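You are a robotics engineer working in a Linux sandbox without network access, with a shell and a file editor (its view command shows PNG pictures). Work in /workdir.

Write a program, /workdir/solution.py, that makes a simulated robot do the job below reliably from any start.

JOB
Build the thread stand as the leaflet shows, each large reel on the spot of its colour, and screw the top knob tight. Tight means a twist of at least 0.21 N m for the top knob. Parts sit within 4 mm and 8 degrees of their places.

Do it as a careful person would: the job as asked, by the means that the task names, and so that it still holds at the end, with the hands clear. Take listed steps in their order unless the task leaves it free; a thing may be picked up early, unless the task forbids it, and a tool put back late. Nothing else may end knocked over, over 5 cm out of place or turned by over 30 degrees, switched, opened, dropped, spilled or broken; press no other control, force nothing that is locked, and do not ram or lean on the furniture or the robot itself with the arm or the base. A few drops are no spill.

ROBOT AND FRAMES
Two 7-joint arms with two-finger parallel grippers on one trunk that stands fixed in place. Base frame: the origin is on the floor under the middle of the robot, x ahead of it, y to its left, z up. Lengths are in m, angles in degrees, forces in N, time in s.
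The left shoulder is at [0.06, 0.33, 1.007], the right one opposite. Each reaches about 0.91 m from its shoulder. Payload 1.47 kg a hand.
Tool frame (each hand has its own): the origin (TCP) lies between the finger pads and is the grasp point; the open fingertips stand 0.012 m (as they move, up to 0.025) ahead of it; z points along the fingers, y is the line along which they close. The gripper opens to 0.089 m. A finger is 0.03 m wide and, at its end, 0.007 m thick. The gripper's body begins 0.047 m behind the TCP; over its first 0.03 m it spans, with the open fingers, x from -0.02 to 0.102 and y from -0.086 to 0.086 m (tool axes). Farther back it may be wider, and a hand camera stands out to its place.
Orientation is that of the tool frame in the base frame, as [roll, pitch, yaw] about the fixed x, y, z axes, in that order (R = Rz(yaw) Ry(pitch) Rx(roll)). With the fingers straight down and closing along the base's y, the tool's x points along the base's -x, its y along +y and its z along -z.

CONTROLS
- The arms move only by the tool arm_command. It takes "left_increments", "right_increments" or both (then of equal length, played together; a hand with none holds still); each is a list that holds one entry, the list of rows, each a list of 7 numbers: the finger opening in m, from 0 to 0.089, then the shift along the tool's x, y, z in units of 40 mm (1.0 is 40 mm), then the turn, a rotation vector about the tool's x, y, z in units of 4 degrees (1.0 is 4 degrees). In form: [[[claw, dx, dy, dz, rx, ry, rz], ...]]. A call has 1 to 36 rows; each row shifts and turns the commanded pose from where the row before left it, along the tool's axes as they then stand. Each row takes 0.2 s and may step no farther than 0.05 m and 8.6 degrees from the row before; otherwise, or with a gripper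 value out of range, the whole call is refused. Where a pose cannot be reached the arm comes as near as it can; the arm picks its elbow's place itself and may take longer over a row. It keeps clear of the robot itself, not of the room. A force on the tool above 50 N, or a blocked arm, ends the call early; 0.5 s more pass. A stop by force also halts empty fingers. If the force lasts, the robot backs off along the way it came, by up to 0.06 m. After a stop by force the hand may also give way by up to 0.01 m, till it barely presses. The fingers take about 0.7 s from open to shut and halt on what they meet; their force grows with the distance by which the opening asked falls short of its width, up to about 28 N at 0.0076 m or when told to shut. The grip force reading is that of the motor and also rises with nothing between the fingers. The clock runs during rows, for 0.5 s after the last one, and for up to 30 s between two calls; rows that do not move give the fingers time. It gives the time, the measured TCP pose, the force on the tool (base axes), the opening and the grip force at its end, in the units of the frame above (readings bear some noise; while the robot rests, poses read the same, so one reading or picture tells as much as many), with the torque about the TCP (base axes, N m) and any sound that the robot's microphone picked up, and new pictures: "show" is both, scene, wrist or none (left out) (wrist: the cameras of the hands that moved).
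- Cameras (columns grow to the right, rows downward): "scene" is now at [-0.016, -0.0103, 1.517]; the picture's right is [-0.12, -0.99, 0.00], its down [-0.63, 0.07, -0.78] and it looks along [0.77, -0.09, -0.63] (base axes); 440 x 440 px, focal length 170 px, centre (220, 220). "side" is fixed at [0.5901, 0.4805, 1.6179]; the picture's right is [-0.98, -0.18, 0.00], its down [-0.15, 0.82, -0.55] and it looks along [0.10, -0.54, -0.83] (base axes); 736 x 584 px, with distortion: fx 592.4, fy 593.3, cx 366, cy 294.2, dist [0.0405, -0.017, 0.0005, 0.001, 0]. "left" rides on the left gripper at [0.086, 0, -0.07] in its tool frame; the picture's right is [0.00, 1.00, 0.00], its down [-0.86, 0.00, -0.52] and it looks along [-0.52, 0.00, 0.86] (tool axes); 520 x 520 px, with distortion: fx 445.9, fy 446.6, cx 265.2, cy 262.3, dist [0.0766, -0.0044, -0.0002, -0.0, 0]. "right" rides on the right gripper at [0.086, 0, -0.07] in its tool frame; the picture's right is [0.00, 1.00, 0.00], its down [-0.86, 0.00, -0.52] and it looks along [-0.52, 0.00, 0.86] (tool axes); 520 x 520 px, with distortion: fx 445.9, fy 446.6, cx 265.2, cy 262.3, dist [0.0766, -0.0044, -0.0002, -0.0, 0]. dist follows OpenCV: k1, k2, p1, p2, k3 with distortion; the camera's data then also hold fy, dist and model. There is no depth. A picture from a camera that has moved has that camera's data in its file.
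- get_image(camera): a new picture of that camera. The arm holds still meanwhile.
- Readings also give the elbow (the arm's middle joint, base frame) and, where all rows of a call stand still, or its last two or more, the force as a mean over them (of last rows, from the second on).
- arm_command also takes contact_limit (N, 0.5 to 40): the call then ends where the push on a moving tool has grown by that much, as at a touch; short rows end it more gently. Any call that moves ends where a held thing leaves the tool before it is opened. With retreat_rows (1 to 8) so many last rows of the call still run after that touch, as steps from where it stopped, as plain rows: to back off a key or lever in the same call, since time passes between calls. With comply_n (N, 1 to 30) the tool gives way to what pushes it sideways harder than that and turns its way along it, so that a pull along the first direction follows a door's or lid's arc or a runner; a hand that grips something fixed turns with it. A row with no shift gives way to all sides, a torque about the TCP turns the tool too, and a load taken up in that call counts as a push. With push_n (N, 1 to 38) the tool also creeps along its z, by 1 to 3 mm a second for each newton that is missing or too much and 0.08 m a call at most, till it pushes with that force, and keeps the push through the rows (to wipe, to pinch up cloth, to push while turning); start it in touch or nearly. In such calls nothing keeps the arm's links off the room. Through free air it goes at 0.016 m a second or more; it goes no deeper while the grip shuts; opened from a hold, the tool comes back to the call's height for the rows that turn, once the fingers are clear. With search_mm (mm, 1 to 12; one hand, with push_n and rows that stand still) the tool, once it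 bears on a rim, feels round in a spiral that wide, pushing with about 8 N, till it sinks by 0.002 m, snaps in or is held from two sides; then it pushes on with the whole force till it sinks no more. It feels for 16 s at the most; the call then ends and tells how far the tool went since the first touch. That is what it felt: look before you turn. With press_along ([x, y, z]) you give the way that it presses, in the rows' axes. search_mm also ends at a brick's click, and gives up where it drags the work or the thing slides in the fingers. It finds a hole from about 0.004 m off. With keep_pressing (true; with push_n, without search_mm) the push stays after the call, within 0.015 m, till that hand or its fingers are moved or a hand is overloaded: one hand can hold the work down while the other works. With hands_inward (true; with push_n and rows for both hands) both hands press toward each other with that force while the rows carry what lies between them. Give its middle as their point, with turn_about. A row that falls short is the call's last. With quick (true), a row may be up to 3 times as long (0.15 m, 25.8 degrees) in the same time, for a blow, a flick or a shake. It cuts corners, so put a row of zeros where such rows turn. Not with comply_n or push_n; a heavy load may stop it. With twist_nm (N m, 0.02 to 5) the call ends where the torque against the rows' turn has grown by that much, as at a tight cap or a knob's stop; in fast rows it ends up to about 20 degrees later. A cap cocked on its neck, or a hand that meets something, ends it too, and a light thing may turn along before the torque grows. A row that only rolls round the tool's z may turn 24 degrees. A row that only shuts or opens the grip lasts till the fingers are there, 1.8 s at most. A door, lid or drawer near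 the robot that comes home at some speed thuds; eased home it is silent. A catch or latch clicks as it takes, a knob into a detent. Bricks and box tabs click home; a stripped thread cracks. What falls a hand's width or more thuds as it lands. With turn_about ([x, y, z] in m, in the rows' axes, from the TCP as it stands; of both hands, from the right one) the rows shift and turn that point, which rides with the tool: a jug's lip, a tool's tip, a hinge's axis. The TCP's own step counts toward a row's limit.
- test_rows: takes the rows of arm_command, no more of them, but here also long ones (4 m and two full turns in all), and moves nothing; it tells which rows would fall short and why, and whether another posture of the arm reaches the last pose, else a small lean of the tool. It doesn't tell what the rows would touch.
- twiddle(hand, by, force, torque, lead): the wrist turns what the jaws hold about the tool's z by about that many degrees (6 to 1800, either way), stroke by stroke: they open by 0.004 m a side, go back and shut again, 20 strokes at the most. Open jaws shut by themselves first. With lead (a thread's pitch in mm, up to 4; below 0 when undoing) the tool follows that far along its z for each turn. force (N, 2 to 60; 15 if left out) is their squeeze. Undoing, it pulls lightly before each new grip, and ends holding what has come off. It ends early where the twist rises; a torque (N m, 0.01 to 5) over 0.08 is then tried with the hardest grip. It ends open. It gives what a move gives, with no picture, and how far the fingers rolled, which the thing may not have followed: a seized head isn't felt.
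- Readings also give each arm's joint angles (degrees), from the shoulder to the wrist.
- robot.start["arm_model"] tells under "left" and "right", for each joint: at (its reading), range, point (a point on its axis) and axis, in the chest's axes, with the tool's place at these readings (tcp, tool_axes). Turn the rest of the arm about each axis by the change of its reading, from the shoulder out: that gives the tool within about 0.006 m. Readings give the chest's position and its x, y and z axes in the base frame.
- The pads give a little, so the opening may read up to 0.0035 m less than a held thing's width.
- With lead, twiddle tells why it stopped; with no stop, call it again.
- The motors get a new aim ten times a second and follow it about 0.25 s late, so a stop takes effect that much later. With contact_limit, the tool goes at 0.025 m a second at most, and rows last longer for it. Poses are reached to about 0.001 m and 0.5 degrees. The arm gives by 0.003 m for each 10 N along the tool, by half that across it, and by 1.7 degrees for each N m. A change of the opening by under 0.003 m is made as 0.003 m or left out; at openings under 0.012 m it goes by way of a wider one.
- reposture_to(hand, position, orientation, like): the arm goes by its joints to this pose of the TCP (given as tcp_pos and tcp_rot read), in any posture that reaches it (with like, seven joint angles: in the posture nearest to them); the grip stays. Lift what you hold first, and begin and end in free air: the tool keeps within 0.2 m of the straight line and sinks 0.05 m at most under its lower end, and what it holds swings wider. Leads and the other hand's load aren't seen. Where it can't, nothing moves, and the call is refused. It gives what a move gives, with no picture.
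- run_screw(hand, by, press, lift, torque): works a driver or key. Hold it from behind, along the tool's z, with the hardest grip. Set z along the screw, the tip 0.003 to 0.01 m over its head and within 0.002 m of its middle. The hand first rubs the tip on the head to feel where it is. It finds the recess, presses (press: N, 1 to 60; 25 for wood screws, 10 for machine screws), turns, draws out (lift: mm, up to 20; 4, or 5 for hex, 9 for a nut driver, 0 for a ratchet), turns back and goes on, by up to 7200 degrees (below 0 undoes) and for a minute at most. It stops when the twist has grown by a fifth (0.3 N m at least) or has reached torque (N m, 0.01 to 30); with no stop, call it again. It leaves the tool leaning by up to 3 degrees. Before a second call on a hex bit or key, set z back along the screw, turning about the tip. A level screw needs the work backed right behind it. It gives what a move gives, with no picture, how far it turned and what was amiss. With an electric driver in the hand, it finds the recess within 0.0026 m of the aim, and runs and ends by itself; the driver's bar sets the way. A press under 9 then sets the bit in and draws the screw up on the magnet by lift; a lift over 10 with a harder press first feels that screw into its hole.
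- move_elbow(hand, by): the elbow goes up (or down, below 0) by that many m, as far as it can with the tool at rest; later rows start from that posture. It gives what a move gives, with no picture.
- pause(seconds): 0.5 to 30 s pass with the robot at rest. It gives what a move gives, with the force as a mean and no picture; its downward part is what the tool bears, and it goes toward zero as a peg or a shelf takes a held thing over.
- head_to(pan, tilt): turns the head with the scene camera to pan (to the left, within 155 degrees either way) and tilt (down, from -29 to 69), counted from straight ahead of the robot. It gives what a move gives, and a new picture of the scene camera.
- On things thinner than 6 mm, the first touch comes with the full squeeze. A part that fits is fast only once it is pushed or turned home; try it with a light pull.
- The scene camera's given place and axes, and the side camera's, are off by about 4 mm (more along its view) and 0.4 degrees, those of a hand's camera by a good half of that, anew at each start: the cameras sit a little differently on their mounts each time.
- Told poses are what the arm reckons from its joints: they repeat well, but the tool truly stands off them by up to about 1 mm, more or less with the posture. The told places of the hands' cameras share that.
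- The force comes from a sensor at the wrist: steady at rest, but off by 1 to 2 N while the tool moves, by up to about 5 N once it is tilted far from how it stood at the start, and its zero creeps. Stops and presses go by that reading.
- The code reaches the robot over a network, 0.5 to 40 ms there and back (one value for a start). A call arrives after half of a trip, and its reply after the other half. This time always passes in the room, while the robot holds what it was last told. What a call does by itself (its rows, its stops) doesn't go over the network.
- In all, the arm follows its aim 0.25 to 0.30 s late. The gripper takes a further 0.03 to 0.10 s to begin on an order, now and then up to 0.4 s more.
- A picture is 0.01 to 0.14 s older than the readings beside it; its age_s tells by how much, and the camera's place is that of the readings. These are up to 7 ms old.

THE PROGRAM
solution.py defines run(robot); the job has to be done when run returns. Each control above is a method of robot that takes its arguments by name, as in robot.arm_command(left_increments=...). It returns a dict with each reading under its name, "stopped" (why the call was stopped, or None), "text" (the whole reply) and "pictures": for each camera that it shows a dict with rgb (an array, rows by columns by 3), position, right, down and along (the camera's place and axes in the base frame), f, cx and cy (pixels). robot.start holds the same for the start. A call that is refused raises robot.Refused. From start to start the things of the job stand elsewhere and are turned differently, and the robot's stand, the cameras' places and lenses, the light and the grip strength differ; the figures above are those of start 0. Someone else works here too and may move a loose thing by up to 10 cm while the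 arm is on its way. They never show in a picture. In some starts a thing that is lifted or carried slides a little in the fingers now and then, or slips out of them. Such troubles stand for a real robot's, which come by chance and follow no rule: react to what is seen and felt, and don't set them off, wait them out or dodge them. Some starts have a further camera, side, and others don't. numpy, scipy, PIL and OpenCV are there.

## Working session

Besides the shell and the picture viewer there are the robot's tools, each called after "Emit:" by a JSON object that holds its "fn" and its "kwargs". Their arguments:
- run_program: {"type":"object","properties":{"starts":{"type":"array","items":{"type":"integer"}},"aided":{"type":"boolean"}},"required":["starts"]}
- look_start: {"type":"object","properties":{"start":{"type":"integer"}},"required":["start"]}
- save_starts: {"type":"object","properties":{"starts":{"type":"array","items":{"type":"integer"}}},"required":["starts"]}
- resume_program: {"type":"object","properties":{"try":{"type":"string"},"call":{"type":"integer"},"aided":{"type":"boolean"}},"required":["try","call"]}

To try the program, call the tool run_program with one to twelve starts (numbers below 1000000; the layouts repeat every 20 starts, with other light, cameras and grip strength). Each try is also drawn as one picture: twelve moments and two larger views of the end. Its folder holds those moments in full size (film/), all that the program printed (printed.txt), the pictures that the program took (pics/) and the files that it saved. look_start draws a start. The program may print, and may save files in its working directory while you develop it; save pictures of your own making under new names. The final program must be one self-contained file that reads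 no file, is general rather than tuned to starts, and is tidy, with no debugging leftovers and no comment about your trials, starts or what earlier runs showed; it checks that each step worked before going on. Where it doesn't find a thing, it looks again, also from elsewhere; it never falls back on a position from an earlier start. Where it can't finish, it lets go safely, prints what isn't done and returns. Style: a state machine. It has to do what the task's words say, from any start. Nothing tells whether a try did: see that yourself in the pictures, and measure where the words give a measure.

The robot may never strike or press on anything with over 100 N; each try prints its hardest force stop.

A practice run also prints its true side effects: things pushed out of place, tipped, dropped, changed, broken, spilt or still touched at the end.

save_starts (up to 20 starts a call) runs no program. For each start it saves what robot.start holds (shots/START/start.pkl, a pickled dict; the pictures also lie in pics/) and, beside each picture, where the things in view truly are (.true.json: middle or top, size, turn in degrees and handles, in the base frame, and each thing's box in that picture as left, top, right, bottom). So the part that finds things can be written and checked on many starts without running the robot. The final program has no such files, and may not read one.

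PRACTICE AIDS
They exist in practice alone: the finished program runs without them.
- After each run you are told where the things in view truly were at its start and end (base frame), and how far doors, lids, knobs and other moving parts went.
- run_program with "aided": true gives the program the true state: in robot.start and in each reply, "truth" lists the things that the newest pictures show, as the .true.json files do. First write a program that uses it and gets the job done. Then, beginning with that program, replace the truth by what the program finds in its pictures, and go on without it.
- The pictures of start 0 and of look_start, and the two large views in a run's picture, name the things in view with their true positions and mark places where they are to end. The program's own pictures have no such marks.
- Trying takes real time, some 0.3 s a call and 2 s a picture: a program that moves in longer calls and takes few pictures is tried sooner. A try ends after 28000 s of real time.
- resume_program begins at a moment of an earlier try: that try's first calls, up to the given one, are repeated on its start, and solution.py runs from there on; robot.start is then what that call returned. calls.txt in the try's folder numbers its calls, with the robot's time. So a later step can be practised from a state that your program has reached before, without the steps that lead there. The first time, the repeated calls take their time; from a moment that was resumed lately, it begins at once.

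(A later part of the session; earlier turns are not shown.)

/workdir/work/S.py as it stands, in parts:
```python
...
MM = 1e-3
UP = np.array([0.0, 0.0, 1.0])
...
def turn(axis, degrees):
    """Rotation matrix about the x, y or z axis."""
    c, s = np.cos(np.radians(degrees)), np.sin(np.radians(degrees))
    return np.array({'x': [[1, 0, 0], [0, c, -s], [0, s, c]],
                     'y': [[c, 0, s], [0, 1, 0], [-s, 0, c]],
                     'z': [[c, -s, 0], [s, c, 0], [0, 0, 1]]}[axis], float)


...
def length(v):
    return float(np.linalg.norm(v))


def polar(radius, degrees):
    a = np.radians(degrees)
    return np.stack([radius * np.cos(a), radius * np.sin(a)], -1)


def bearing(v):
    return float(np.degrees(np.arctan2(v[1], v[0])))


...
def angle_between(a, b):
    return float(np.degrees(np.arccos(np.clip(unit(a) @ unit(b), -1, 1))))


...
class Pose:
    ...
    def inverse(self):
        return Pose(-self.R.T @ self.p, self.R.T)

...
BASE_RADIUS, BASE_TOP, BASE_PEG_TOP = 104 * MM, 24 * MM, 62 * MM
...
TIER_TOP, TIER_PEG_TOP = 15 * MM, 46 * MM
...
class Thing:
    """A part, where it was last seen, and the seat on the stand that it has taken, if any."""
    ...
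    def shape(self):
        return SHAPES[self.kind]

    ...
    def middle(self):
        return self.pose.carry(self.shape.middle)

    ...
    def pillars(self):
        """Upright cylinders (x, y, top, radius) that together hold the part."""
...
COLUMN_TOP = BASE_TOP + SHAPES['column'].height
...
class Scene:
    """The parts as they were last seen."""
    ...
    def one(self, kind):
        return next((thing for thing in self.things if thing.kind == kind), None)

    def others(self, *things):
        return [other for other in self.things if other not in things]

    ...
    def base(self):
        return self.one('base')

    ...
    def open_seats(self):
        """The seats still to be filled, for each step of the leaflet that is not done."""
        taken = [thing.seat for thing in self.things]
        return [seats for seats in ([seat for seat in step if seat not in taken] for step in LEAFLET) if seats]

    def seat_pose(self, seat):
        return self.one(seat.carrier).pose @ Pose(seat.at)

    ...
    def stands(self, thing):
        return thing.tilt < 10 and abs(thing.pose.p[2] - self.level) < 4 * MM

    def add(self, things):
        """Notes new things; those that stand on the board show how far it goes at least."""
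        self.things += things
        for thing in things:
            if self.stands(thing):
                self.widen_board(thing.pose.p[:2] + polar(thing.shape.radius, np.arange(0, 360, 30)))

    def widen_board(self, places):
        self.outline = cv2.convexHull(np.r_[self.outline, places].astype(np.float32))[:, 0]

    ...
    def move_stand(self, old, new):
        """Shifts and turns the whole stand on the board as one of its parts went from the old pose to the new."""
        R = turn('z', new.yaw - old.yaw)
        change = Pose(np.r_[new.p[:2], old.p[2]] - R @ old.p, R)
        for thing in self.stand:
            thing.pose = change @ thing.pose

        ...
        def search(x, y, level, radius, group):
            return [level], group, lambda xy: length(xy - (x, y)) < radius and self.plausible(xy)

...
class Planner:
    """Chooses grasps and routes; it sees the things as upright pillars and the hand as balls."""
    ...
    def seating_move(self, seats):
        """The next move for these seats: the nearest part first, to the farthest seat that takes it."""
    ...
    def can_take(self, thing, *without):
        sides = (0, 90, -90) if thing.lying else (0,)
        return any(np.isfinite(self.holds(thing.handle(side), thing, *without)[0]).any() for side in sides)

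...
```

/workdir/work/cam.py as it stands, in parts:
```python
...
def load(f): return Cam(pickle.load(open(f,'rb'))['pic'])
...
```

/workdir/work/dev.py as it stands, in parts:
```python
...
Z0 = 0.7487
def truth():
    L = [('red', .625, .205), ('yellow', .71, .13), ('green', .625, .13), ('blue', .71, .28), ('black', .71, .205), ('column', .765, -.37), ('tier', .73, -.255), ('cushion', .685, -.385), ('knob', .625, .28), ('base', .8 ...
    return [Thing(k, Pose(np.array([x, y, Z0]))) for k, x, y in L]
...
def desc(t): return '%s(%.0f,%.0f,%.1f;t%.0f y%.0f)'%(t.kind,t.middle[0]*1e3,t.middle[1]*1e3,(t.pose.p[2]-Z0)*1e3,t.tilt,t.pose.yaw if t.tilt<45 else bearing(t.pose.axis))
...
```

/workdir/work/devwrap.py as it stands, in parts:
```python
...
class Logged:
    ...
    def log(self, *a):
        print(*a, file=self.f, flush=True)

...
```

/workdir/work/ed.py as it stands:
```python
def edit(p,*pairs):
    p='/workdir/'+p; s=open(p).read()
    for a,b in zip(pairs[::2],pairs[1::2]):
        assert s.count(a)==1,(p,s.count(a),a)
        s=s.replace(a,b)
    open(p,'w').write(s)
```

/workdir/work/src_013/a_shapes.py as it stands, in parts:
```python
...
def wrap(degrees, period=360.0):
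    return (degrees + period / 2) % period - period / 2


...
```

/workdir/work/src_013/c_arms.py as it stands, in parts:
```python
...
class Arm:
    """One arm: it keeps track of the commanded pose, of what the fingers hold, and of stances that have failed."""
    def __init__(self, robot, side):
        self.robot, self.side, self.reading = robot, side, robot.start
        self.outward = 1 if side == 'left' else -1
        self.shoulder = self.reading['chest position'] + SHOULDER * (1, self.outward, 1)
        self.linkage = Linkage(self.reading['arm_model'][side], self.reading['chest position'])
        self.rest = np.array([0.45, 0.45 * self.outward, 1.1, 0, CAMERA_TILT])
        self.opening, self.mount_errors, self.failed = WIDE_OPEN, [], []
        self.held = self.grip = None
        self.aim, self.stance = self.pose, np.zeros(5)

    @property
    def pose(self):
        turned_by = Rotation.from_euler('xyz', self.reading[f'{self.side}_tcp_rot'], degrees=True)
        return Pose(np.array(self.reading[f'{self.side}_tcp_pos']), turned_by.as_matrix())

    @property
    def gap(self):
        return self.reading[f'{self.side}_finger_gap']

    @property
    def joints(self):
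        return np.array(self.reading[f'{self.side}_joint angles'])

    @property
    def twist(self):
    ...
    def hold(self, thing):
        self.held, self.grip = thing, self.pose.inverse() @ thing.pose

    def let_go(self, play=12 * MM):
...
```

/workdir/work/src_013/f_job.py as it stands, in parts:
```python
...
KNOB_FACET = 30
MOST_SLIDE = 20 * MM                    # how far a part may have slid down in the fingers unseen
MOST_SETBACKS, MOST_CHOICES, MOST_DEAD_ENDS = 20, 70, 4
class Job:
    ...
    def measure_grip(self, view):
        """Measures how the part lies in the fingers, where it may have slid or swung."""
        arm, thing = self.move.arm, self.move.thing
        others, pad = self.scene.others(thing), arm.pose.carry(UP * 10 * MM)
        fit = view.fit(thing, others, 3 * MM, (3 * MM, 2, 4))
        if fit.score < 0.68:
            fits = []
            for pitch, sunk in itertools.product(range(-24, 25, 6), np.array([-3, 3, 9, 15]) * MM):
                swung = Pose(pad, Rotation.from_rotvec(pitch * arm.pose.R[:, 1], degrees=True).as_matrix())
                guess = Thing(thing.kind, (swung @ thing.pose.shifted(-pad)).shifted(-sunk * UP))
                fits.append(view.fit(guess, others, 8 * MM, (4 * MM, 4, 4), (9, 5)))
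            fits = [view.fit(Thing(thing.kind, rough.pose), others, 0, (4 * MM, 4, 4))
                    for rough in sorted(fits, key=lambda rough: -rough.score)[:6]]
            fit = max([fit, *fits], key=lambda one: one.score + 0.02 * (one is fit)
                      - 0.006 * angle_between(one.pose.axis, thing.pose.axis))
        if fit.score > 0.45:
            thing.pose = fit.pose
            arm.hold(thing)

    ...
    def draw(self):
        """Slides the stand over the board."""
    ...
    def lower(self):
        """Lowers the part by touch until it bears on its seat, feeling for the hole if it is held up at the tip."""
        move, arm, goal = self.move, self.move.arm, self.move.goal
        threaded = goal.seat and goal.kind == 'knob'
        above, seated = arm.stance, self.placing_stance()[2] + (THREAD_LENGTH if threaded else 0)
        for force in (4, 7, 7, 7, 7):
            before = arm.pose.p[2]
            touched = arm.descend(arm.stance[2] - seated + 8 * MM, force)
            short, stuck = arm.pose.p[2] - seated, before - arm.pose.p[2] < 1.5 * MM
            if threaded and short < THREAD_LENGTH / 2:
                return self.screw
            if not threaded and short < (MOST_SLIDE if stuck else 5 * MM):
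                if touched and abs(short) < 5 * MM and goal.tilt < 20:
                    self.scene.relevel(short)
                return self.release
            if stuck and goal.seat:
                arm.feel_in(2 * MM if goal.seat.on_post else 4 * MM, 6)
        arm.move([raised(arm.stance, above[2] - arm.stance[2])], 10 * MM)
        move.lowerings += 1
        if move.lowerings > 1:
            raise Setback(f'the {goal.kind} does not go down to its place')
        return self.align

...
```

```bash
cd /workdir; python - <<'EOF'
import sys; sys.path.insert(0,'work')
from ed import edit
edit('src/c_arms.py',
"        self.held = self.grip = None\n","        self.held = self.grip = self.first_grip = None\n",
'''    @property
    def resting(self):''','''    @property
    def slide(self):
        """How far the held part seems to have slid down since it was taken."""
        return (self.pose @ self.first_grip).p[2] - self.held.pose.p[2]

    @property
    def resting(self):''',
'''        self.held, self.grip = thing, self.pose.inverse() @ thing.pose
''','''        self.grip = self.pose.inverse() @ thing.pose
        if thing is not self.held:
            self.held, self.first_grip = thing, self.grip
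''')
edit('src/f_job.py',
"            if not threaded and short < (MOST_SLIDE if stuck else 5 * MM):",
"            if not threaded and (short < 5 * MM or (stuck and short + arm.slide < MOST_SLIDE)):",
"# how far a part may have slid down in the fingers unseen","# how far a part can slide down in the fingers and still be held",
'''                      - 0.006 * angle_between(one.pose.axis, thing.pose.axis))''',
'''                      - 0.006 * angle_between(one.pose.axis, thing.pose.axis) - 2 * abs(one.pose.p[2] - thing.pose.p[2]))''')
EOF
cat > work/t50.py <<'EOF'
"""planner coverage for reels that lie on the stand: t50.py kind seed0 count"""
import sys; sys.path.insert(0,'/workdir/work')
from dev import *
st=pickle.load(open(sorted(glob.glob('/workdir/shots/*/start.pkl'))[0],'rb'))
class R: start=st
def free(n,sc,t):
    ax=n.pose.axis; pts=n.pose.p+np.outer(np.linspace(0,n.shape.top,8),ax); side=np.cross(ax,UP)
    pts=np.concatenate([pts+side*n.shape.radius*f for f in np.linspace(-1,1,9)])
    P=np.concatenate([o.pillars() for o in sc.others(t)]); P=P[P[:,2]>n.middle[2]-n.shape.radius+2*MM]
    return (np.linalg.norm(pts[:,None,:2]-P[:,:2],axis=-1)-P[:,3]).min()>0
def make(seed,what):
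    rng=np.random.default_rng(seed); sc=Scene(); sc.level=Z0; T=truth(); sc.add(sorted(T,key=lambda t:t.kind!='base'))
    sc.widen_board(np.array([(.571,-.477),(.571,.379),(.91,.379),(.91,-.477)]))
    sc.base.pose=Pose(np.array([.668+rng.normal(0,.004),-.07+rng.normal(0,.005),Z0]))
    order=['green','yellow','red','black','blue','column','tier','small','small','small','small','cushion','knob']
    k=rng.choice([7,8,9,10] if what=='small' else [11,12] if what=='top' else [0,1,2,3,4,5])
    pick=lambda kind:min([t for t in sc.loose if t.kind==kind],key=lambda t:length(t.middle-sc.base.middle))
    for kind in order[:k]:
        t=pick(kind); s=max([s for s in sc.open_seats()[0] if s.kind==kind],key=lambda s:length(sc.seat_pose(s).p[:2])); t.pose,t.seat=sc.seat_pose(s),s
    t=pick(order[k]); c=sc.base.pose.p[:2]
    R_,z=(.06,Z0+COLUMN_TOP+TIER_TOP) if what!='large' else (.098,Z0+BASE_TOP)
    for _ in range(20000):
        xy=c+polar(R_*np.sqrt(rng.uniform()),rng.uniform(0,360))
        n=Thing.resting(t.kind,xy,z,turn('z',rng.uniform(-180,180))@turn('y',90))
        if free(n,sc,t): break
    else: return sc,None,k
    t.pose=n.pose
    return sc,t,k
if __name__=='__main__':
  what=sys.argv[1]
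  for seed in ([int(a) for a in sys.argv[3:]] if sys.argv[2]=='s' else range(int(sys.argv[2]),int(sys.argv[2])+int(sys.argv[3]))):
    sc,t,k=make(seed,what)
    if not t: print(seed,k,'no room'); continue
    P=Planner(sc,[Arm(R,'left'),Arm(R,'right')]); d=desc(t); out=[]; w=time.time(); off=t.middle-sc.base.pose.p
    for _ in range(14):
        m=P.seating_move(sc.open_seats()[0])
        if not m: out.append('STUCK'); break
        if m.thing is sc.base or (m.thing.seat and m.thing.seat.on_post): sc.move_stand(m.thing.pose,m.goal.pose); out.append('draw(%.0f,%.0f)'%tuple(sc.base.pose.p[:2]*1e3)); continue
        was=m.thing.seat
        m.thing.pose,m.thing.seat=m.goal.pose,m.goal.seat
        out.append('un'*bool(was)+('seat' if m.goal.seat else 'lay' if m.goal.lying else 'stand')+('' if m.thing is t else ':'+m.thing.kind)+('S' if m.side else ''))
        if m.thing is t and sc.stands(t) or t.seat: break
    print(seed,k,t.kind,'r%.0f b%.0f ax%.0f'%(length(off[:2])*1e3,bearing(off),bearing(t.pose.axis) if False else float(d.split(' y')[-1].strip(')'))),' '.join(out),'%.0fs'%(time.time()-w),flush=True)
EOF
./build.sh; (timeout 550 python work/t50.py small 0 30 > /tmp/a.txt &  timeout 550 python work/t50.py large 0 30 > /tmp/b.txt; wait); cat /tmp/a.txt /tmp/b.txt
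```

```text
2028 solution.py
0 8 small r58 b-66 ax-179 stand 5s
1 7 small r58 b112 ax-28 stand 5s
2 8 small r39 b-119 ax-28 seat:small seat:small STUCK 95s
3 7 small r46 b34 ax-24 seat:small seat:small seat:small STUCK 123s
4 10 small r59 b126 ax-99 layS stand 12s
5 8 small r60 b-125 ax-96 stand 5s
6 10 small r55 b156 ax46 layS stand 11s
7 9 small r57 b-133 ax5 stand 5s
8 7 small r53 b-47 ax-39 lay stand 9s
9 7 small r56 b-29 ax-170 layS stand 11s
10 10 small r58 b52 ax88 STUCK 55s
11 9 small r47 b133 ax4 seat:small STUCK 74s
12 7 small r49 b41 ax143 lay stand 10s
13 7 small r52 b115 ax-153 stand 5s
14 7 small r56 b-129 ax17 stand 5s
15 8 small r55 b-160 ax159 layS stand 11s
16 10 small r56 b-53 ax-164 STUCK 57s
0 1 yellow r95 b-66 ax-179 stand 4s
1 0 green r89 b147 ax18 stand 4s
2 2 red r42 b20 ax-81 seat:black STUCK 52s
3 1 yellow r68 b58 ax84 stand 4s
4 5 column r96 b126 ax-99 layS stand 10s
5 2 red r52 b19 ax-42 seat:black STUCK 52s
6 5 column r34 b19 ax126 STUCK 46s
7 3 black r39 b-139 ax-164 seat:blue STUCK 57s
8 1 yellow r65 b134 ax-141 stand 4s
9 0 green r54 b-93 ax-79 layS seat:yellow stand 8s
10 4 blue r96 b-63 ax-58 lay stand 7s
11 3 black r77 b133 ax4 lay stand 7s
12 0 green r41 b126 ax-97 stand 4s
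13 0 green r50 b28 ax161 seat:yellow seat:black seat:red STUCK 66s
14 0 green r91 b-129 ax17 stand 4s
15 2 red r90 b-160 ax159 layS stand 10s
16 4 blue r88 b67 ax70 layS stand 9s
17 2 red r59 b77 ax-41 lay stand 7s
18 5 column r79 b-152 ax-9 stand:small STUCK 93s
19 2 red r77 b156 ax-21 stand 5s
20 5 column r88 b-67 ax-178 stand:tier lay stand 14s
21 2 red r81 b71 ax62 layS stand 10s
22 5 column r73 b-141 ax-162 stand 4s
```

```bash
cd /workdir; cat > work/t51.py <<'EOF'
"""can a reel on the stand be taken if the stand is turned / seated reels are off: t51.py kind seed0 count"""
import sys; sys.path.insert(0,'/workdir/work')
from t50 import *
what=sys.argv[1]; n=0; ok=0
for seed in range(int(sys.argv[2]),int(sys.argv[2])+int(sys.argv[3])):
    sc,t,k=make(seed,what)
    if not t: continue
    P=Planner(sc,[Arm(R,'left'),Arm(R,'right')]); off=t.middle-sc.base.pose.p; n+=1
    if P.can_take(t): ok+=1; continue
    out=[]; reels=[o for o in sc.stand if o.seat and not o.seat.on_post]
    bare=P.can_take(t,*reels)
    for a in range(-135,181,45):
        old={o:o.pose for o in sc.things}; c=sc.base.pose.p; Rz=turn('z',a); ch=Pose(c-Rz@c,Rz)
        for o in sc.stand+[t]: o.pose=ch@o.pose
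        out.append('%d:%s'%(a,'Y' if P.can_take(t) else 'b' if P.can_take(t,*reels) else '-'))
        for o in old: o.pose=old[o]
    print(seed,k,t.kind,'r%.0f b%.0f ax%.0f'%(length(off[:2])*1e3,bearing(off),wrap(bearing(t.pose.axis)-bearing(off),180)),'bare',bare,' '.join(out),flush=True)
print(ok,'of',n)
EOF
(timeout 550 python work/t51.py small 0 80 > /tmp/a.txt &  timeout 550 python work/t51.py large 0 80 > /tmp/b.txt; wait); cat /tmp/a.txt /tmp/b.txt; sed -n 260,348p src/a_shapes.py
```

```text
2 8 small r39 b-119 ax-89 bare False -135:- -90:- -45:- 0:- 45:- 90:- 135:- 180:-
3 7 small r46 b34 ax-58 bare False -135:- -90:- -45:- 0:- 45:- 90:- 135:- 180:-
10 10 small r58 b52 ax36 bare True -135:b -90:b -45:- 0:b 45:b 90:b 135:b 180:b
11 9 small r47 b133 ax51 bare False -135:- -90:- -45:- 0:- 45:- 90:- 135:- 180:-
16 10 small r56 b-53 ax68 bare True -135:b -90:b -45:b 0:b 45:b 90:b 135:b 180:b
17 8 small r39 b-140 ax45 bare False -135:- -90:- -45:- 0:- 45:- 90:- 135:- 180:-
18 10 small r48 b-152 ax-37 bare True -135:b -90:b -45:b 0:b 45:- 90:- 135:- 180:b
19 8 small r38 b-139 ax36 bare False -135:- -90:- -45:- 0:- 45:- 90:- 135:- 180:-
20 10 small r43 b147 ax58 bare False -135:- -90:- -45:- 0:- 45:- 90:- 135:- 180:-
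22 10 small r45 b-141 ax-21 bare False -135:- -90:- -45:- 0:- 45:- 90:- 135:- 180:-
24 10 small r43 b-157 ax2 bare False -135:- -90:- -45:- 0:- 45:- 90:- 135:- 180:-
26 8 small r48 b61 ax-41 bare False -135:b -90:b -45:- 0:- 45:b 90:b 135:b 180:b
27 10 small r58 b145 ax-80 bare False -135:- -90:- -45:- 0:- 45:- 90:- 135:- 180:-
28 10 small r49 b48 ax-60 bare False -135:- -90:- -45:- 0:- 45:- 90:- 135:- 180:-
29 7 small r38 b137 ax52 bare False -135:- -90:- -45:- 0:- 45:- 90:- 135:- 180:-
31 9 small r43 b-131 ax-14 bare True -135:b -90:b -45:b 0:b 45:b 90:- 135:- 180:-
33 10 small r44 b156 ax-11 bare False -135:- -90:- -45:- 0:- 45:- 90:- 135:- 180:-
35 10 small r58 b35 ax-35 bare True -135:b -90:b -45:- 0:b 45:b 90:b 135:b 180:b
36 8 small r44 b-45 ax-47 bare False -135:- -90:- -45:- 0:- 45:- 90:- 135:- 180:-
37 8 small r48 b144 ax34 bare False -135:- -90:- -45:- 0:- 45:- 90:- 135:- 180:-
39 10 small r33 b-151 ax76 bare False -135:- -90:- -45:- 0:- 45:- 90:- 135:- 180:-
40 8 small r41 b122 ax-85 bare False -135:- -90:- -45:- 0:- 45:- 90:- 135:- 180:-
41 9 small r43 b-143 ax85 bare False -135:- -90:- -45:- 0:- 45:- 90:- 135:- 180:-
44 9 small r59 b58 ax70 bare True -135:Y -90:b -45:b 0:b 45:Y 90:Y 135:Y 180:Y
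45 9 small r54 b-146 ax-67 bare True -135:b -90:b -45:b 0:b 45:b 90:b 135:b 180:b
46 9 small r52 b-43 ax43 bare False -135:- -90:- -45:- 0:- 45:- 90:- 135:- 180:-
48 9 small r41 b136 ax-71 bare False -135:- -90:- -45:- 0:- 45:- 90:- 135:- 180:-
50 10 small r34 b45 ax-5 bare False -135:b -90:- -45:- 0:- 45:b 90:b 135:b 180:b
53 10 small r46 b-133 ax19 bare True -135:b -90:b -45:b 0:b 45:b 90:- 135:- 180:-
54 9 small r49 b46 ax-73 bare False -135:- -90:- -45:- 0:- 45:- 90:- 135:- 180:-
55 7 small r42 b122 ax-85 bare False -135:- -90:- -45:- 0:- 45:- 90:- 135:- 180:-
57 10 small r35 b142 ax-85 bare False -135:- -90:- -45:- 0:- 45:- 90:- 135:- 180:-
59 9 small r37 b67 ax-9 bare False -135:- -90:- -45:- 0:- 45:- 90:- 135:- 180:-
60 10 small r60 b-49 ax67 bare True -135:b -90:b -45:b 0:b 45:- 90:b 135:b 180:b
61 7 small r50 b57 ax-90 bare False -135:Y -90:Y -45:- 0:- 45:- 90:Y 135:Y 180:Y
62 10 small r43 b-45 ax-17 bare False -135:b -90:b -45:b 0:- 45:- 90:- 135:b 180:b
64 7 small r34 b-51 ax81 bare False -135:- -90:- -45:- 0:- 45:- 90:- 135:- 180:-
67 8 small r33 b128 ax84 bare False -135:- -90:- -45:- 0:- 45:- 90:- 135:- 180:-
69 10 small r51 b142 ax90 bare False -135:- -90:- -45:- 0:- 45:- 90:- 135:- 180:-
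71 9 small r46 b52 ax46 bare False -135:- -90:- -45:- 0:- 45:- 90:- 135:- 180:-
74 10 small r49 b-157 ax-15 bare False -135:- -90:- -45:- 0:- 45:- 90:- 135:- 180:-
75 10 small r43 b139 ax-6 bare True -135:- -90:- -45:b 0:b 45:b 90:b 135:b 180:b
77 10 small r36 b140 ax82 bare False -135:- -90:- -45:- 0:- 45:- 90:- 135:- 180:-
78 7 small r55 b134 ax71 bare False -135:Y -90:- -45:- 0:- 45:Y 90:Y 135:Y 180:Y
79 10 small r41 b135 ax82 bare False -135:- -90:- -45:- 0:- 45:- 90:- 135:- 180:-
35 of 80
2 2 red r42 b20 ax79 bare False -135:b -90:b -45:- 0:- 45:- 90:b 135:b 180:b
5 2 red r52 b19 ax-61 bare False -135:Y -90:Y -45:Y 0:- 45:Y 90:Y 135:Y 180:Y
6 5 column r34 b19 ax-73 bare False -135:b -90:b -45:b 0:- 45:b 90:b 135:b 180:b
7 3 black r39 b-139 ax-25 bare False -135:- -90:- -45:- 0:- 45:- 90:- 135:- 180:-
13 0 green r50 b28 ax-47 bare False -135:Y -90:- -45:- 0:- 45:Y 90:Y 135:Y 180:Y
18 5 column r79 b-152 ax-37 bare True -135:b -90:b -45:b 0:b 45:b 90:b 135:- 180:-
23 1 yellow r33 b-125 ax72 bare False -135:- -90:- -45:- 0:- 45:- 90:- 135:- 180:-
24 4 blue r95 b11 ax-82 bare False -135:Y -90:Y -45:b 0:- 45:- 90:Y 135:Y 180:Y
28 4 blue r57 b64 ax-57 bare False -135:Y -90:Y -45:- 0:- 45:Y 90:Y 135:Y 180:Y
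35 5 column r39 b-170 ax44 bare True -135:- -90:- -45:b 0:b 45:b 90:b 135:b 180:-
36 2 red r52 b71 ax-77 bare False -135:Y -90:Y -45:- 0:- 45:- 90:Y 135:Y 180:Y
42 2 red r82 b34 ax-43 bare False -135:Y -90:Y -45:- 0:- 45:Y 90:Y 135:Y 180:Y
43 3 black r90 b-149 ax50 bare True -135:b -90:b -45:b 0:b 45:b 90:b 135:- 180:-
48 4 blue r45 b38 ax-7 bare False -135:Y -90:Y -45:- 0:- 45:Y 90:Y 135:Y 180:Y
53 4 blue r92 b-71 ax72 bare True -135:b -90:b -45:b 0:b 45:b 90:b 135:- 180:b
57 5 column r26 b-82 ax74 bare False -135:b -90:b -45:b 0:- 45:- 90:b 135:b 180:b
58 5 column r39 b-56 ax-68 bare True -135:b -90:b -45:b 0:b 45:b 90:- 135:b 180:b
60 5 column r96 b-3 ax-35 bare True -135:Y -90:Y -45:Y 0:b 45:- 90:b 135:Y 180:Y
65 1 yellow r52 b16 ax36 bare False -135:Y -90:- -45:- 0:- 45:Y 90:Y 135:Y 180:Y
66 3 black r93 b-75 ax86 bare True -135:b -90:b -45:b 0:b 45:- 90:- 135:b 180:b
69 4 blue r81 b-77 ax-29 bare True -135:b -90:b -45:b 0:b 45:- 90:- 135:b 180:b
70 2 red r45 b1 ax-79 bare True -135:b -90:b -45:b 0:b 45:- 90:- 135:b 180:b
74 5 column r58 b141 ax19 bare True -135:- -90:- -45:b 0:b 45:b 90:b 135:b 180:b
75 5 column r98 b-64 ax8 bare True -135:Y -90:Y -45:Y 0:b 45:b 90:Y 135:Y 180:Y
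56 of 80
    turned([(0, 26), (10, 27)], 'wood')
    + turned([(10, 25), (17, 26.6), (23, 26.7), (29, 25.8), (35, 19)], 'velvet')
    + turned([(35, 13.6), (36, 13.6)], 'wood'), 9 * MM, tell=['velvet'], face=32.5 * MM, depth=31 * MM)
SHAPES['knob'] = Shape(
    turned([(0, 12.2), (2, 12.2)], 'bronze') + turned([(2, 11.5), (5.7, 13.7), (18.3, 13.7), (21.5, 10.9)], 'bronze'),
    paint=label(21.5 * MM, 0, 10.9 * MM, 'brass') + label(0, 3.5 * MM, 12.2 * MM, 'brass'),
    tell=['brass', 'bronze'], face=20 * MM, depth=18 * MM)
SHAPES['base'] = Shape(
    turned([(0, 104), (21.5, 104), (24, 101.5)], 'walnut')
    + [s for at in SPOTS.values() for s in peg(BASE_TOP, BASE_PEG_TOP, at)]
    + block(BASE_TOP, POST_TOP, POST_HALF, POST_HALF, 'post') + turned([(172, 3), (184, 3), (186, 2)], 'steel'),
    paint=label(BASE_TOP, 0, 100.5 * MM, 'white')
    + [ring for colour, at in SPOTS.items() for ring in label(BASE_TOP, 0, 22 * MM, colour, at)],
    tell=SPOT_COLOURS, period=360, face=BASE_TOP, grip=2 * POST_HALF, depth=75 * MM)
SHAPES.update({f'lying {kind}': Shape(block(0, 2 * shape.radius, shape.radius, shape.top / 2, 'wood'),
                                      grip=shape.top, depth=2 * shape.radius - 4 * MM) for kind, shape in SHAPES.items()})
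SHAPES['stud'] = Shape(turned([(185.9, 2), (186, 2)], 'steel'))
REELS = [*SPOT_COLOURS, *['small'] * 4]
KIT = [*REELS, 'column', 'tier', 'cushion', 'knob']
REVERSIBLE = [*REELS, 'column']         # the same either way up


@dataclass(eq=False)
class Thing:
    """A part, where it was last seen, and the seat on the stand that it has taken, if any."""
    kind: str
    pose: Pose
    seat: object = None

    @classmethod
    def resting(cls, kind, xy, level, R):
        """The part with its middle over xy, turned by R, as it rests on a top at this level."""
        shape, upright = SHAPES[kind], min(abs(R[2, 2]), 1)
        z = level + upright * shape.middle[2] + np.sqrt(1 - upright ** 2) * shape.radius
        return cls(kind, Pose(np.r_[xy, z] - R @ shape.middle, R))

    @property
    def shape(self):
        return SHAPES[self.kind]

    @property
    def middle(self):
        return self.pose.carry(self.shape.middle)

    @property
    def tilt(self):
        return angle_between(self.pose.axis, UP)

    @property
    def lying(self):
        return 45 < self.tilt < 135

    @property
    def toppled(self):
        return 20 < self.tilt < 160

    @property
    def leaning(self):
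        return abs(wrap(self.tilt, 90)) > 6

    def handle(self, side):
        """The part as the fingers take it: itself, or from a side, as it lies, a block that is held by its ends."""
        if not side:
            return self
        return Thing(f'lying {self.kind}', Pose(self.middle - self.shape.radius * UP, turn('z', bearing(self.pose.axis) + side)))

    def flipped(self):
        R = self.pose.R @ turn('x', 180)
        return Thing(self.kind, Pose(self.middle - R @ self.shape.middle, R))

    def pillars(self):
        """Upright cylinders (x, y, top, radius) that together hold the part."""
        shape = self.shape
        if self.tilt < 10:
            return np.c_[self.pose.carry(shape.pillars[:, :3]), shape.pillars[:, 3]]
        spine = self.pose.carry(np.outer(np.linspace(0.1, 0.9, 4), UP * shape.top))
        bulge = shape.radius * np.sin(np.radians(self.tilt)) + 0.1 * shape.top * abs(self.pose.axis[2])
        return np.c_[spine + UP * bulge, np.full(len(spine), shape.radius)]

    def overlaps(self, other):
        """Whether the two would have to share the same room."""
        def enters(a, b):
            ring = [(0, 0), *polar(0.7 * a.shape.radius, np.arange(0, 360, 45))]
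            core = [(*xy, share * a.shape.face) for xy in ring for share in (0.2, 0.5, 0.8)]
            x, y, z = (b.pose.inverse() @ a.pose).carry(core).T
            return any(((np.hypot(x, y) < 0.9 * radius) & (np.abs(z / top - 0.5) < 0.4)).any()
                       for _, _, top, radius in b.shape.pillars if radius > 10 * MM)
        near = length(self.middle - other.middle) < self.shape.bound + other.shape.bound
        return near and (enters(self, other) or enters(other, self))
```

```bash
cd /workdir; cat > work/t52.py <<'EOF'
"""natural slips: where and in which state"""
import re,glob
runs=sorted(glob.glob('runs/00[89]_*/log.txt')+glob.glob('runs/01[0-9]_*/log.txt'))
for f in runs:
    L=[l for l in open(f) if 'joints allow' not in l]
    for i,l in enumerate(L):
        if 'left the tool' in l:
            st=[x for x in L[:i] if x.startswith('== ')]
            s=st[-1].split(); t0=[x for x in st if x.startswith('== carry') or x.startswith('== grasp') or x.startswith('== shift')][-1].split()[2]
            m=re.search(r't(\d+).* n(\d+).*p\(([-\d.,]+)\)',l); row=re.search(r'row (\d+)',l)
            print(f[5:-8],s[1],s[4][:28],'goal',st[-1].split('(')[-1][:18],'at',m[3],'dt',int(m[1])-int(t0[1:]),'row',row and row[1],'of',m[2])
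print(len(runs))
EOF
python work/t52.py
```

```text
008_start13 carry knob(624.9,281.1,749.7;t0.0 goal 630.5,-191.5,748.8 at 617.0,219.2,841.6 dt 2 row 7 of 36Traceback (most recent call last):
  File "/workdir/work/t52.py", line 9, in <module>
    s=st[-1].split(); t0=[x for x in st if x.startswith('== carry') or x.startswith('== grasp') or x.startswith('== shift')][-1].split()[2]
                         ~~~~~~~~~~~~~~~~~~~~~~~~~~~~~~~~~~~~~~~~~~~~~~~~~~~~~~~~~~~~~~~~~~~~~~~~~~~~~~~~~~~~~~~~~~~~~~~~~~~^^^^
IndexError: list index out of range
```

```bash
cd /workdir; cat > work/t52.py <<'EOF'
"""natural slips: where and in which state"""
import re,glob
runs=sorted(glob.glob('runs/00[89]_*/log.txt')+glob.glob('runs/01[0-9]_*/log.txt'))
for f in runs:
    L=[l for l in open(f) if 'joints allow' not in l]
    for i,l in enumerate(L):
        if 'left the tool' in l:
            st=[x for x in L[:i] if x.startswith('== ')]
            try:
                s=st[-1].split(); t0=[x for x in st if x.startswith('== carry') or x.startswith('== shift')][-1].split()[2]
                m=re.search(r't(\d+).* n(\d+).*p\(([-\d.,]+)\)',l); row=re.search(r'row (\d+)',l)
                print(f[5:-8],s[1],s[4][:22],'goal',st[-1].split('(')[-1][:18],'at',m[3],'dt',int(m[1])-int(t0[1:]),'row',row and row[1],'of',m[2])
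            except Exception as e: print(f,'?')
print(len(runs))
EOF
python work/t52.py
```

```text
008_start13 carry knob(624.9,281.1,749.7 goal 630.5,-191.5,748.8 at 617.0,219.2,841.6 dt 2 row 7 of 36
runs/008_start15/log.txt ?
009_start24 carry blue(708.7,278.9,748.0 goal 728.2,-15.8,772.3; at 716.0,109.1,813.5 dt 4 row 14 of 31
011_start103 carry knob(612.2,80.4,749.3; goal 672.6,-74.1,922.3; at 628.7,40.8,946.1 dt 2 row 7 of 18
011_start106 carry knob(590.3,81.7,749.3; goal 675.2,-74.6,922.0; at 617.7,30.4,905.7 dt 2 row 7 of 18
011_start107 carry black(709.3,205.3,749. goal 651.8,-0.3,772.3;t at 664.2,71.0,847.5 dt 4 row 16 of 26
011_start107 lower column(675.3,-73.6,955 goal 675.0,-73.4,772.0; at 668.9,-76.8,900.4 dt 15 row 25 of 35
011_start108 carry black(709.5,204.3,749. goal 644.3,8.7,772.3;t0 at 660.0,78.4,847.7 dt 4 row 16 of 26
011_start108 carry knob(589.8,62.5,748.6; goal 668.0,-64.3,922.3; at 600.3,45.1,887.9 dt 2 row 5 of 18
011_start108 carry knob(593.5,78.4,749.3; goal 666.1,-66.0,922.8; at 606.0,53.9,859.7 dt 2 row 5 of 18
011_start109 carry column(764.7,-369.6,74 goal 675.1,-75.4,771.5; at 716.3,-237.8,887.8 dt 4 row 13 of 31
012_start112 carry yellow(708.6,131.3,749 goal 643.9,-128.0,772.6 at 661.4,87.2,819.7 dt 3 row 9 of 32
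012_start118 carry column(764.7,-370.8,74 goal 672.3,-75.3,771.5; at 805.7,-121.6,833.6 dt 6 row 24 of 36
012_start122 carry knob(678.2,-74.9,927.7 goal 678.3,-74.7,920.8; at 677.7,-75.0,984.4 dt 1 row 3 of 3
012_start122 carry knob(675.3,-78.3,927.8 goal 675.8,-78.2,920.8; at 675.4,-77.4,986.3 dt 1 row 3 of 3
012_start122 carry knob(672.6,-78.3,928.1 goal 672.7,-79.3,920.8; at 672.1,-79.2,984.6 dt 2 row 5 of 13
012_start122 carry knob(675.3,-83.1,928.0 goal 675.5,-83.0,920.8; at 674.4,-83.5,983.1 dt 1 row 3 of 3
012_start122 carry knob(674.9,-82.9,927.9 goal 675.1,-82.9,920.8; at 675.0,-83.1,984.6 dt 1 row 3 of 3
012_start122 carry knob(672.6,-84.1,928.4 goal 672.4,-85.1,920.8; at 673.3,-84.9,987.5 dt 2 row 4 of 11
012_start122 carry knob(671.0,-84.8,928.2 goal 670.9,-85.8,920.8; at 671.0,-84.0,989.4 dt 1 row 4 of 15
012_start122 carry knob(662.4,-84.4,927.9 goal 662.8,-84.3,920.8; at 663.4,-84.1,987.7 dt 1 row 3 of 3
013_start126 carry red(624.1,205.4,748.4; goal 593.0,-74.2,771.5; at 610.1,115.2,814.1 dt 3 row 9 of 26
013_start134 carry knob(623.4,279.7,747.9 goal 666.2,107.3,921.6; at 639.4,212.0,978.3 dt 3 row 9 of 18
013_start134 carry knob(591.1,365.8,770.8 goal 583.3,368.2,762.3; at 593.7,366.6,808.2 dt 2 row 7 of 17
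68
```

```bash
cd /workdir; cat work/t34.py; cat work/sh.py; ls runs/013_start125/*survey* | tail -30 | xargs -n1 basename | tr '\n' ' '; cat runs/013_start125/printed.txt
```

```text
import sys; sys.path.insert(0,'/workdir/work')
from dev import *
ims=[]
for a in sys.argv[1:]:
    run,n=a.split(':'); v=loadp(run,int(n)); sc=Scene(); sc.level=[t for t in v.things if t.kind=='base'][0].pose.p[2]; sc.add(v.things)
    sc.track_stand(v); sc.track_loose(v); k=len(sc.things); w=time.process_time(); miss=sc.missing
    log=[]; pr=Finder.prove
    def prove(self,g,l):
        r=pr(self,g,l)
        if r[0]: log.append((round(r[0]),desc(r[1])))
        return r
    Finder.prove=prove
    sc.discover(v,[Finder.LYING, Finder.UPRIGHT + Finder.INVERTED,Finder.LEANING]); Finder.prove=pr
    print(a,miss,[desc(t) for t in sc.things[k:]],'%.0fs'%(time.process_time()-w),sorted(log)[::-1][:5],flush=True)
    ims.append(draw(v,sc.things[k:],sc.things[:k]))
sheet(ims,3,size=520)
# sh.py cols size run:n[:d] ...   (d = draw the believed things)
import sys; sys.path.insert(0,'/workdir/work')
from dev import *
ims=[]
for a in sys.argv[3:]:
    p=a.split(':'); v=loadp(p[0],int(p[1])); im=draw(v,v.things if len(p)>2 else [])
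    cv2.putText(im,a+' '+v.state,(10,40),0,1.2,(0,255,255),2); ims.append(im)
sheet(ims,int(sys.argv[1]),size=int(sys.argv[2]))
p0280_survey.pkl p0284_survey.pkl p0469_survey.pkl p0473_survey.pkl p0475_survey.pkl p0477_survey.pkl p0479_survey.pkl p0481_survey.pkl p0483_survey.pkl p0485_survey.pkl p0489_survey.pkl p0491_survey.pkl p0493_survey.pkl p0495_survey.pkl p0497_survey.pkl p0499_survey.pkl p0505_survey.pkl p0509_survey.pkl p0511_survey.pkl p0513_survey.pkl p0517_survey.pkl p0519_survey.pkl p0521_survey.pkl p0523_survey.pkl p0526_survey.pkl p0528_survey.pkl p0530_survey.pkl p0532_survey.pkl p0534_survey.pkl p0536_survey.pkl The yellow reel is in place.
The green reel is in place.
DROP black(665.4,53.1,793.6;t0.1 y-11)
Setback: the black slipped out of the left hand
The black reel is in place.
The red reel is in place.
The blue reel is in place.
The column is in place.
The upper tier is in place.
DROP small(663.1,-135.8,914.6;t0.4 y0)
Setback: the small slipped out of the right hand
The small reel 1 is in place.
The small reel 4 is in place.
DRAW tier(672.8,-68.9,847.0;t0.0 y0) tier(662.8,-153.9,847.0;t0.0 y0)
The small reel 2 is in place.
The small reel 3 is in place.
DRAW tier(666.4,-141.7,847.9;t0.0 y-1) tier(671.4,-221.7,847.9;t0.0 y-1)
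DROP cushion(678.4,-299.9,956.6;t0.4 y15)
Setback: the cushion slipped out of the right hand
Not found: cushion
Not done: pincushion, top knob
END t1058 calls 537
```

```bash
cd /workdir; sed -n 215,385p src/b_vision.py
```

```text
            trial.pose = Pose(centre + step[:3] - R @ pivot, R)
        good = (strength > 3) & (np.abs(offset - jacobian @ step) < 0.9 + 0.15 * MM / self.scale(centre))
        facing = edges.weight * (polar(1, np.arange(0, 180, 30)) @ edges.normals.T) ** 4 + 1e-9
        return Fit(trial.pose, float(np.average(good, weights=edges.weight)), float(min(facing @ good / facing.sum(1))),
                   int(good.sum()), in_view)

    def colouring(self, thing, others):
        """How far the colours seen on thing are from those by which it is known, and from the ground round it."""
        steps = np.linspace(-1.25, 1.25, 40) * thing.shape.bound / self.scale(thing.middle)
        pixels = self.project(thing.middle) + np.stack(np.meshgrid(steps, steps), -1).reshape(-1, 2)
        _, material, colour, owner = self.render(pixels, [thing, *others])
        near, touching = (cv2.dilate(np.uint8(owner == 0).reshape(40, 40), np.ones((n, n))).ravel() for n in (7, 3))
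        telling = self.inside(pixels) & (owner == 0) & np.isin(material, thing.shape.tell)
        ground = self.inside(pixels) & (owner < 0) & (near > touching)
        if telling.sum() < 5:
            return 0.1, np.inf
        rgb = self.sample(self.image, pixels)
        seen, glare = tint(rgb), (material == MATERIALS.index('brass')) & (rgb.min(1) > 225)
        off = np.where(glare, 0.1, np.linalg.norm(seen - tint(colour), axis=1))[telling]
        contrast = np.linalg.norm(seen[ground] - np.median(seen[telling], axis=0), axis=1)
        return float(np.median(off)), float(np.percentile(contrast, 35)) if ground.sum() > 20 else np.inf

    def discolour(self, thing, others):
        return self.colouring(thing, others)[0]

    def has_its_colour(self, thing, others):
        """Whether what is seen in the place of thing is like it in colour.  The outline of a toppled part is
        easily taken for other straight lines, so that has to differ from the ground as well."""
        off, contrast = self.colouring(thing, others)
        return off < 0.17 and (off < contrast + 0.02 or not thing.toppled)

    def way_up(self, thing, others):
        """The pose of thing, turned end for end if the picture shows it that way."""
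        if thing.kind in REVERSIBLE:
            return thing.pose
        turned_over, as_is = (self.fit(t, others, 3 * MM, (2 * MM, 2, 5)) for t in (thing.flipped(), thing))
        return thing.flipped().pose if turned_over.evidence > 1.2 * as_is.evidence + 10 else thing.pose

    def mount_error(self):
        """How far the camera sits off its told place, by the wide open fingers; None if they don't show well."""
        points = np.concatenate([np.linspace(a, b, 8) for a, b in FINGER_OUTLINE])
        tangents = np.repeat(unit(FINGER_OUTLINE[:, 1] - FINGER_OUTLINE[:, 0]), 8, axis=0)
        points, tangents = (np.r_[a, a * (1, -1, 1)] for a in (points, tangents))
        pixels, normals = self.across(self.tool, points, tangents)
        on_finger = self.project(self.tool.carry(np.sign(points) * (0, 46 * MM, 0) + (0, 0, 3 * MM)))
        normals *= np.sign(((pixels - on_finger) * normals).sum(1, keepdims=True))
        edges = Edges(points, normals, unit(np.ones_like(points)), np.ones(len(points)), np.zeros(len(points)))
        best = np.zeros(3)
        for step, count in ((0.6 * MM, 14), (0.2 * MM, 4), (0.05 * MM, 4)):
            errors = best + step * np.array(list(itertools.product(range(-count, count + 1), repeat=3)))
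            strength = self.strength(edges, self.project(self.tool.carry(points[:, None] - errors)))
            choice = (strength / (strength + 8)).sum(0).argmax()
            best = errors[choice]
        return best if (strength[:, choice] > 2).mean() > 0.7 else None


class Finder:
    """Looks in a view for parts other than the known ones."""
    UPRIGHT = [np.eye(3)]
    INVERTED = [turn('x', 180)]
    LYING = [turn('z', yaw) @ turn('y', 90) for yaw in range(0, 180, 15)]
    LEANING = [turn('z', yaw) @ turn('y', tilt) for tilt, step in ((14, 45), (32, 30), (52, 20), (70, 15))
               for yaw in range(0, 360, step)]

    def __init__(self, view, known):
        self.view, self.known, self.maps = view, known, {}

    def edge_map(self, z):
        """The picture's edges as laid on the plane at z: the cells' places and size, and the edges' doubled angles."""
        z = round(z, 3)
        if z not in self.maps:
            view = self.view
            centre = view.on_plane(view.centre, z)
            cell = max(view.scale(centre), 0.6 * MM)
            corners = view.on_plane(np.array([(0, 0), (0, 1), (1, 0), (1, 1)]) * view.size, z)
            low, high = np.maximum(corners.min(0), centre - 330 * cell), np.minimum(corners.max(0), centre + 330 * cell)
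            places = np.stack(np.meshgrid(np.arange(low[0], high[0], cell), np.arange(low[1], high[1], cell)), -1)
            pixels = view.project(np.dstack([places, np.full(places.shape[:2], z)]))
            gx, gy = view.gradients(view.sample(view.image, pixels))
            power = (gx * gx + gy * gy).sum(-1)
            weight = view.inside(pixels) / (power + 30)
            doubled = [cv2.GaussianBlur(a.sum(-1) * weight, (0, 0), 1) for a in (gy * gy - gx * gx, -2 * gx * gy)]
            self.maps = {z: (places, cell, doubled)}
        return self.maps[z]

    def pattern(self, kind, level, R):
        """The plane in which to look for a part that rests at this level, and its outline there with its tangents."""
        view, shape, thing = self.view, SHAPES[kind], Thing.resting(kind, (0, 0), level, R)
        if thing.leaning:
            z = thing.middle[2]
            thing = Thing.resting(kind, view.on_plane(view.centre, z)[:2], level, R)
            edges, _ = view.edges(thing, [], 1.5)
            pixels = view.project(thing.pose.carry(edges.points))
            points, onward = (view.on_plane(pixels + step * edges.normals[:, ::-1] * (1, -1), z) for step in (0, 1))
            return z, points - thing.middle, unit(onward - points)
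        z = thing.middle[2] if thing.lying else level + (shape.face if R[2, 2] > 0 else shape.top)
        points, tangents = shape.outline(10 * R[2], self.edge_map(z)[1])
        points = thing.pose.carry(points)
        near = np.abs(points[:, 2] - z) < (0.8 * shape.radius if thing.lying else 4 * MM)
        return z, points[near], tangents[near] @ R.T

    def likely(self, kind, level, R):
        """How well the outline of the part, resting at this level, matches at each place."""
        z, points, tangents = self.pattern(kind, level, R)
        if len(points) < 12:
            return []
        places, cell, doubled = self.edge_map(z)
        cells = np.round(points[:, :2] / cell).astype(int)
        half, (tx, ty) = np.abs(cells).max(), tangents[:, :2].T
        match = 0
        for image, values in zip(doubled, (tx * tx - ty * ty, 2 * tx * ty)):
            kernel = np.zeros((2 * half + 1, 2 * half + 1))
            np.add.at(kernel, (cells[:, 1] + half, cells[:, 0] + half), values / len(values))
            match = match + cv2.filter2D(image, -1, kernel, borderType=cv2.BORDER_CONSTANT)
        peaks = (match == cv2.dilate(match, np.ones((9, 9)))) & (match > 0.12)
        return [(m, xy, level, R) for m, xy in zip(match[peaks], places[peaks])]

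    def guesses(self, kind, levels, postures, allowed, count):
        """The most likely poses of the part in room that is not yet taken."""
        peaks = [peak for level in levels for R in postures for peak in self.likely(kind, level, R) if allowed(peak[1])]
        found = []
        for _, xy, level, R in sorted(peaks, key=lambda peak: -peak[0])[:400]:
            thing = Thing.resting(kind, xy, level, R)
            repeated = any(length(thing.middle - other.middle) < 10 * MM and
                           not (thing.leaning and angle_between(thing.pose.axis, other.pose.axis) > 10) for other in found)
            if not repeated and not any(thing.overlaps(other) for other in self.known):
                found.append(thing)
                if len(found) == count:
                    break
        return found

    def prove(self, guess, leeway):
        """The evidence that the picture gives for the guess, and the guess as fitted to it."""
        view, known, kinds = self.view, self.known, SPOT_COLOURS if guess.kind in SPOT_COLOURS else [guess.kind]
        guess = min((Thing(kind, guess.pose) for kind in kinds), key=lambda thing: view.discolour(thing, known))
        for reach, windows in ((10 * MM, (8, 5) if guess.leaning else (3,)), (4 * MM, (3,))):
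            guess.pose = view.fit(guess, known, reach, leeway, windows).pose
        trials = [guess, guess.flipped()] if guess.toppled else [guess]
        if guess.kind in REVERSIBLE:
            trials = [min(guess, guess.flipped(), key=lambda thing: thing.tilt)]
        elif guess.shape.period:
            def merit(thing):
                return view.fit(thing, known, 0, leeway, (4,)).score - view.discolour(thing, known)
            turns = [guess.pose.R @ turn('z', yaw) for yaw in range(0, guess.shape.period, 6)]
            trials = [max((Thing(guess.kind, Pose(guess.pose.p, R)) for R in turns), key=merit)]
        fit = max((view.fit(thing, known, 0, leeway) for thing in trials), key=lambda fit: fit.evidence)
        thing = Thing(guess.kind, fit.pose)
        if fit.score > 0.6 and fit.least > 0.35 and fit.in_view > 0.55 and view.has_its_colour(thing, known):
            return fit.evidence - self.hidden_by(thing), thing
        return 0, thing

    def hidden_by(self, thing):
        """How much of the evidence for the known things would be lost behind this one."""
        def evidence(one, *more):
            others = [other for other in (*self.known, *more) if other is not one]
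            return self.view.fit(one, others, 0, (MM, 0.3, 1), (2.5, 1.5)).evidence
        return sum(evidence(one) - evidence(one, thing) for one in self.known
                   if length(one.middle - thing.middle) < one.shape.bound + thing.shape.bound)

    def find(self, wanted, searches, leeway):
        """The wanted kinds of parts that show best; each search names levels, postures and a test of the place."""
        wanted, proofs, found = list(wanted), [], []
        alike = [SPOT_COLOURS[0] if kind in SPOT_COLOURS else kind for kind in wanted]
        for kind, search in itertools.product(dict.fromkeys(alike), searches):
            count = alike.count(kind) + (2 if SHAPES[kind].period else 6)
            proofs += [self.prove(guess, leeway) for guess in self.guesses(kind, *search, count)]
        for evidence, thing in sorted(proofs, key=lambda proof: -proof[0]):
            if evidence > 6 and thing.kind in wanted and not any(thing.overlaps(other) for other in [*self.known, *found]):
                wanted.remove(thing.kind)
                found.append(thing)
        return found
```

```bash
cd /workdir; python work/sh.py 4 390 013_start125:469 013_start125:473 013_start125:475 013_start125:477 013_start125:479 013_start125:481 013_start125:483 013_start125:485
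```

```text
(no output)
```

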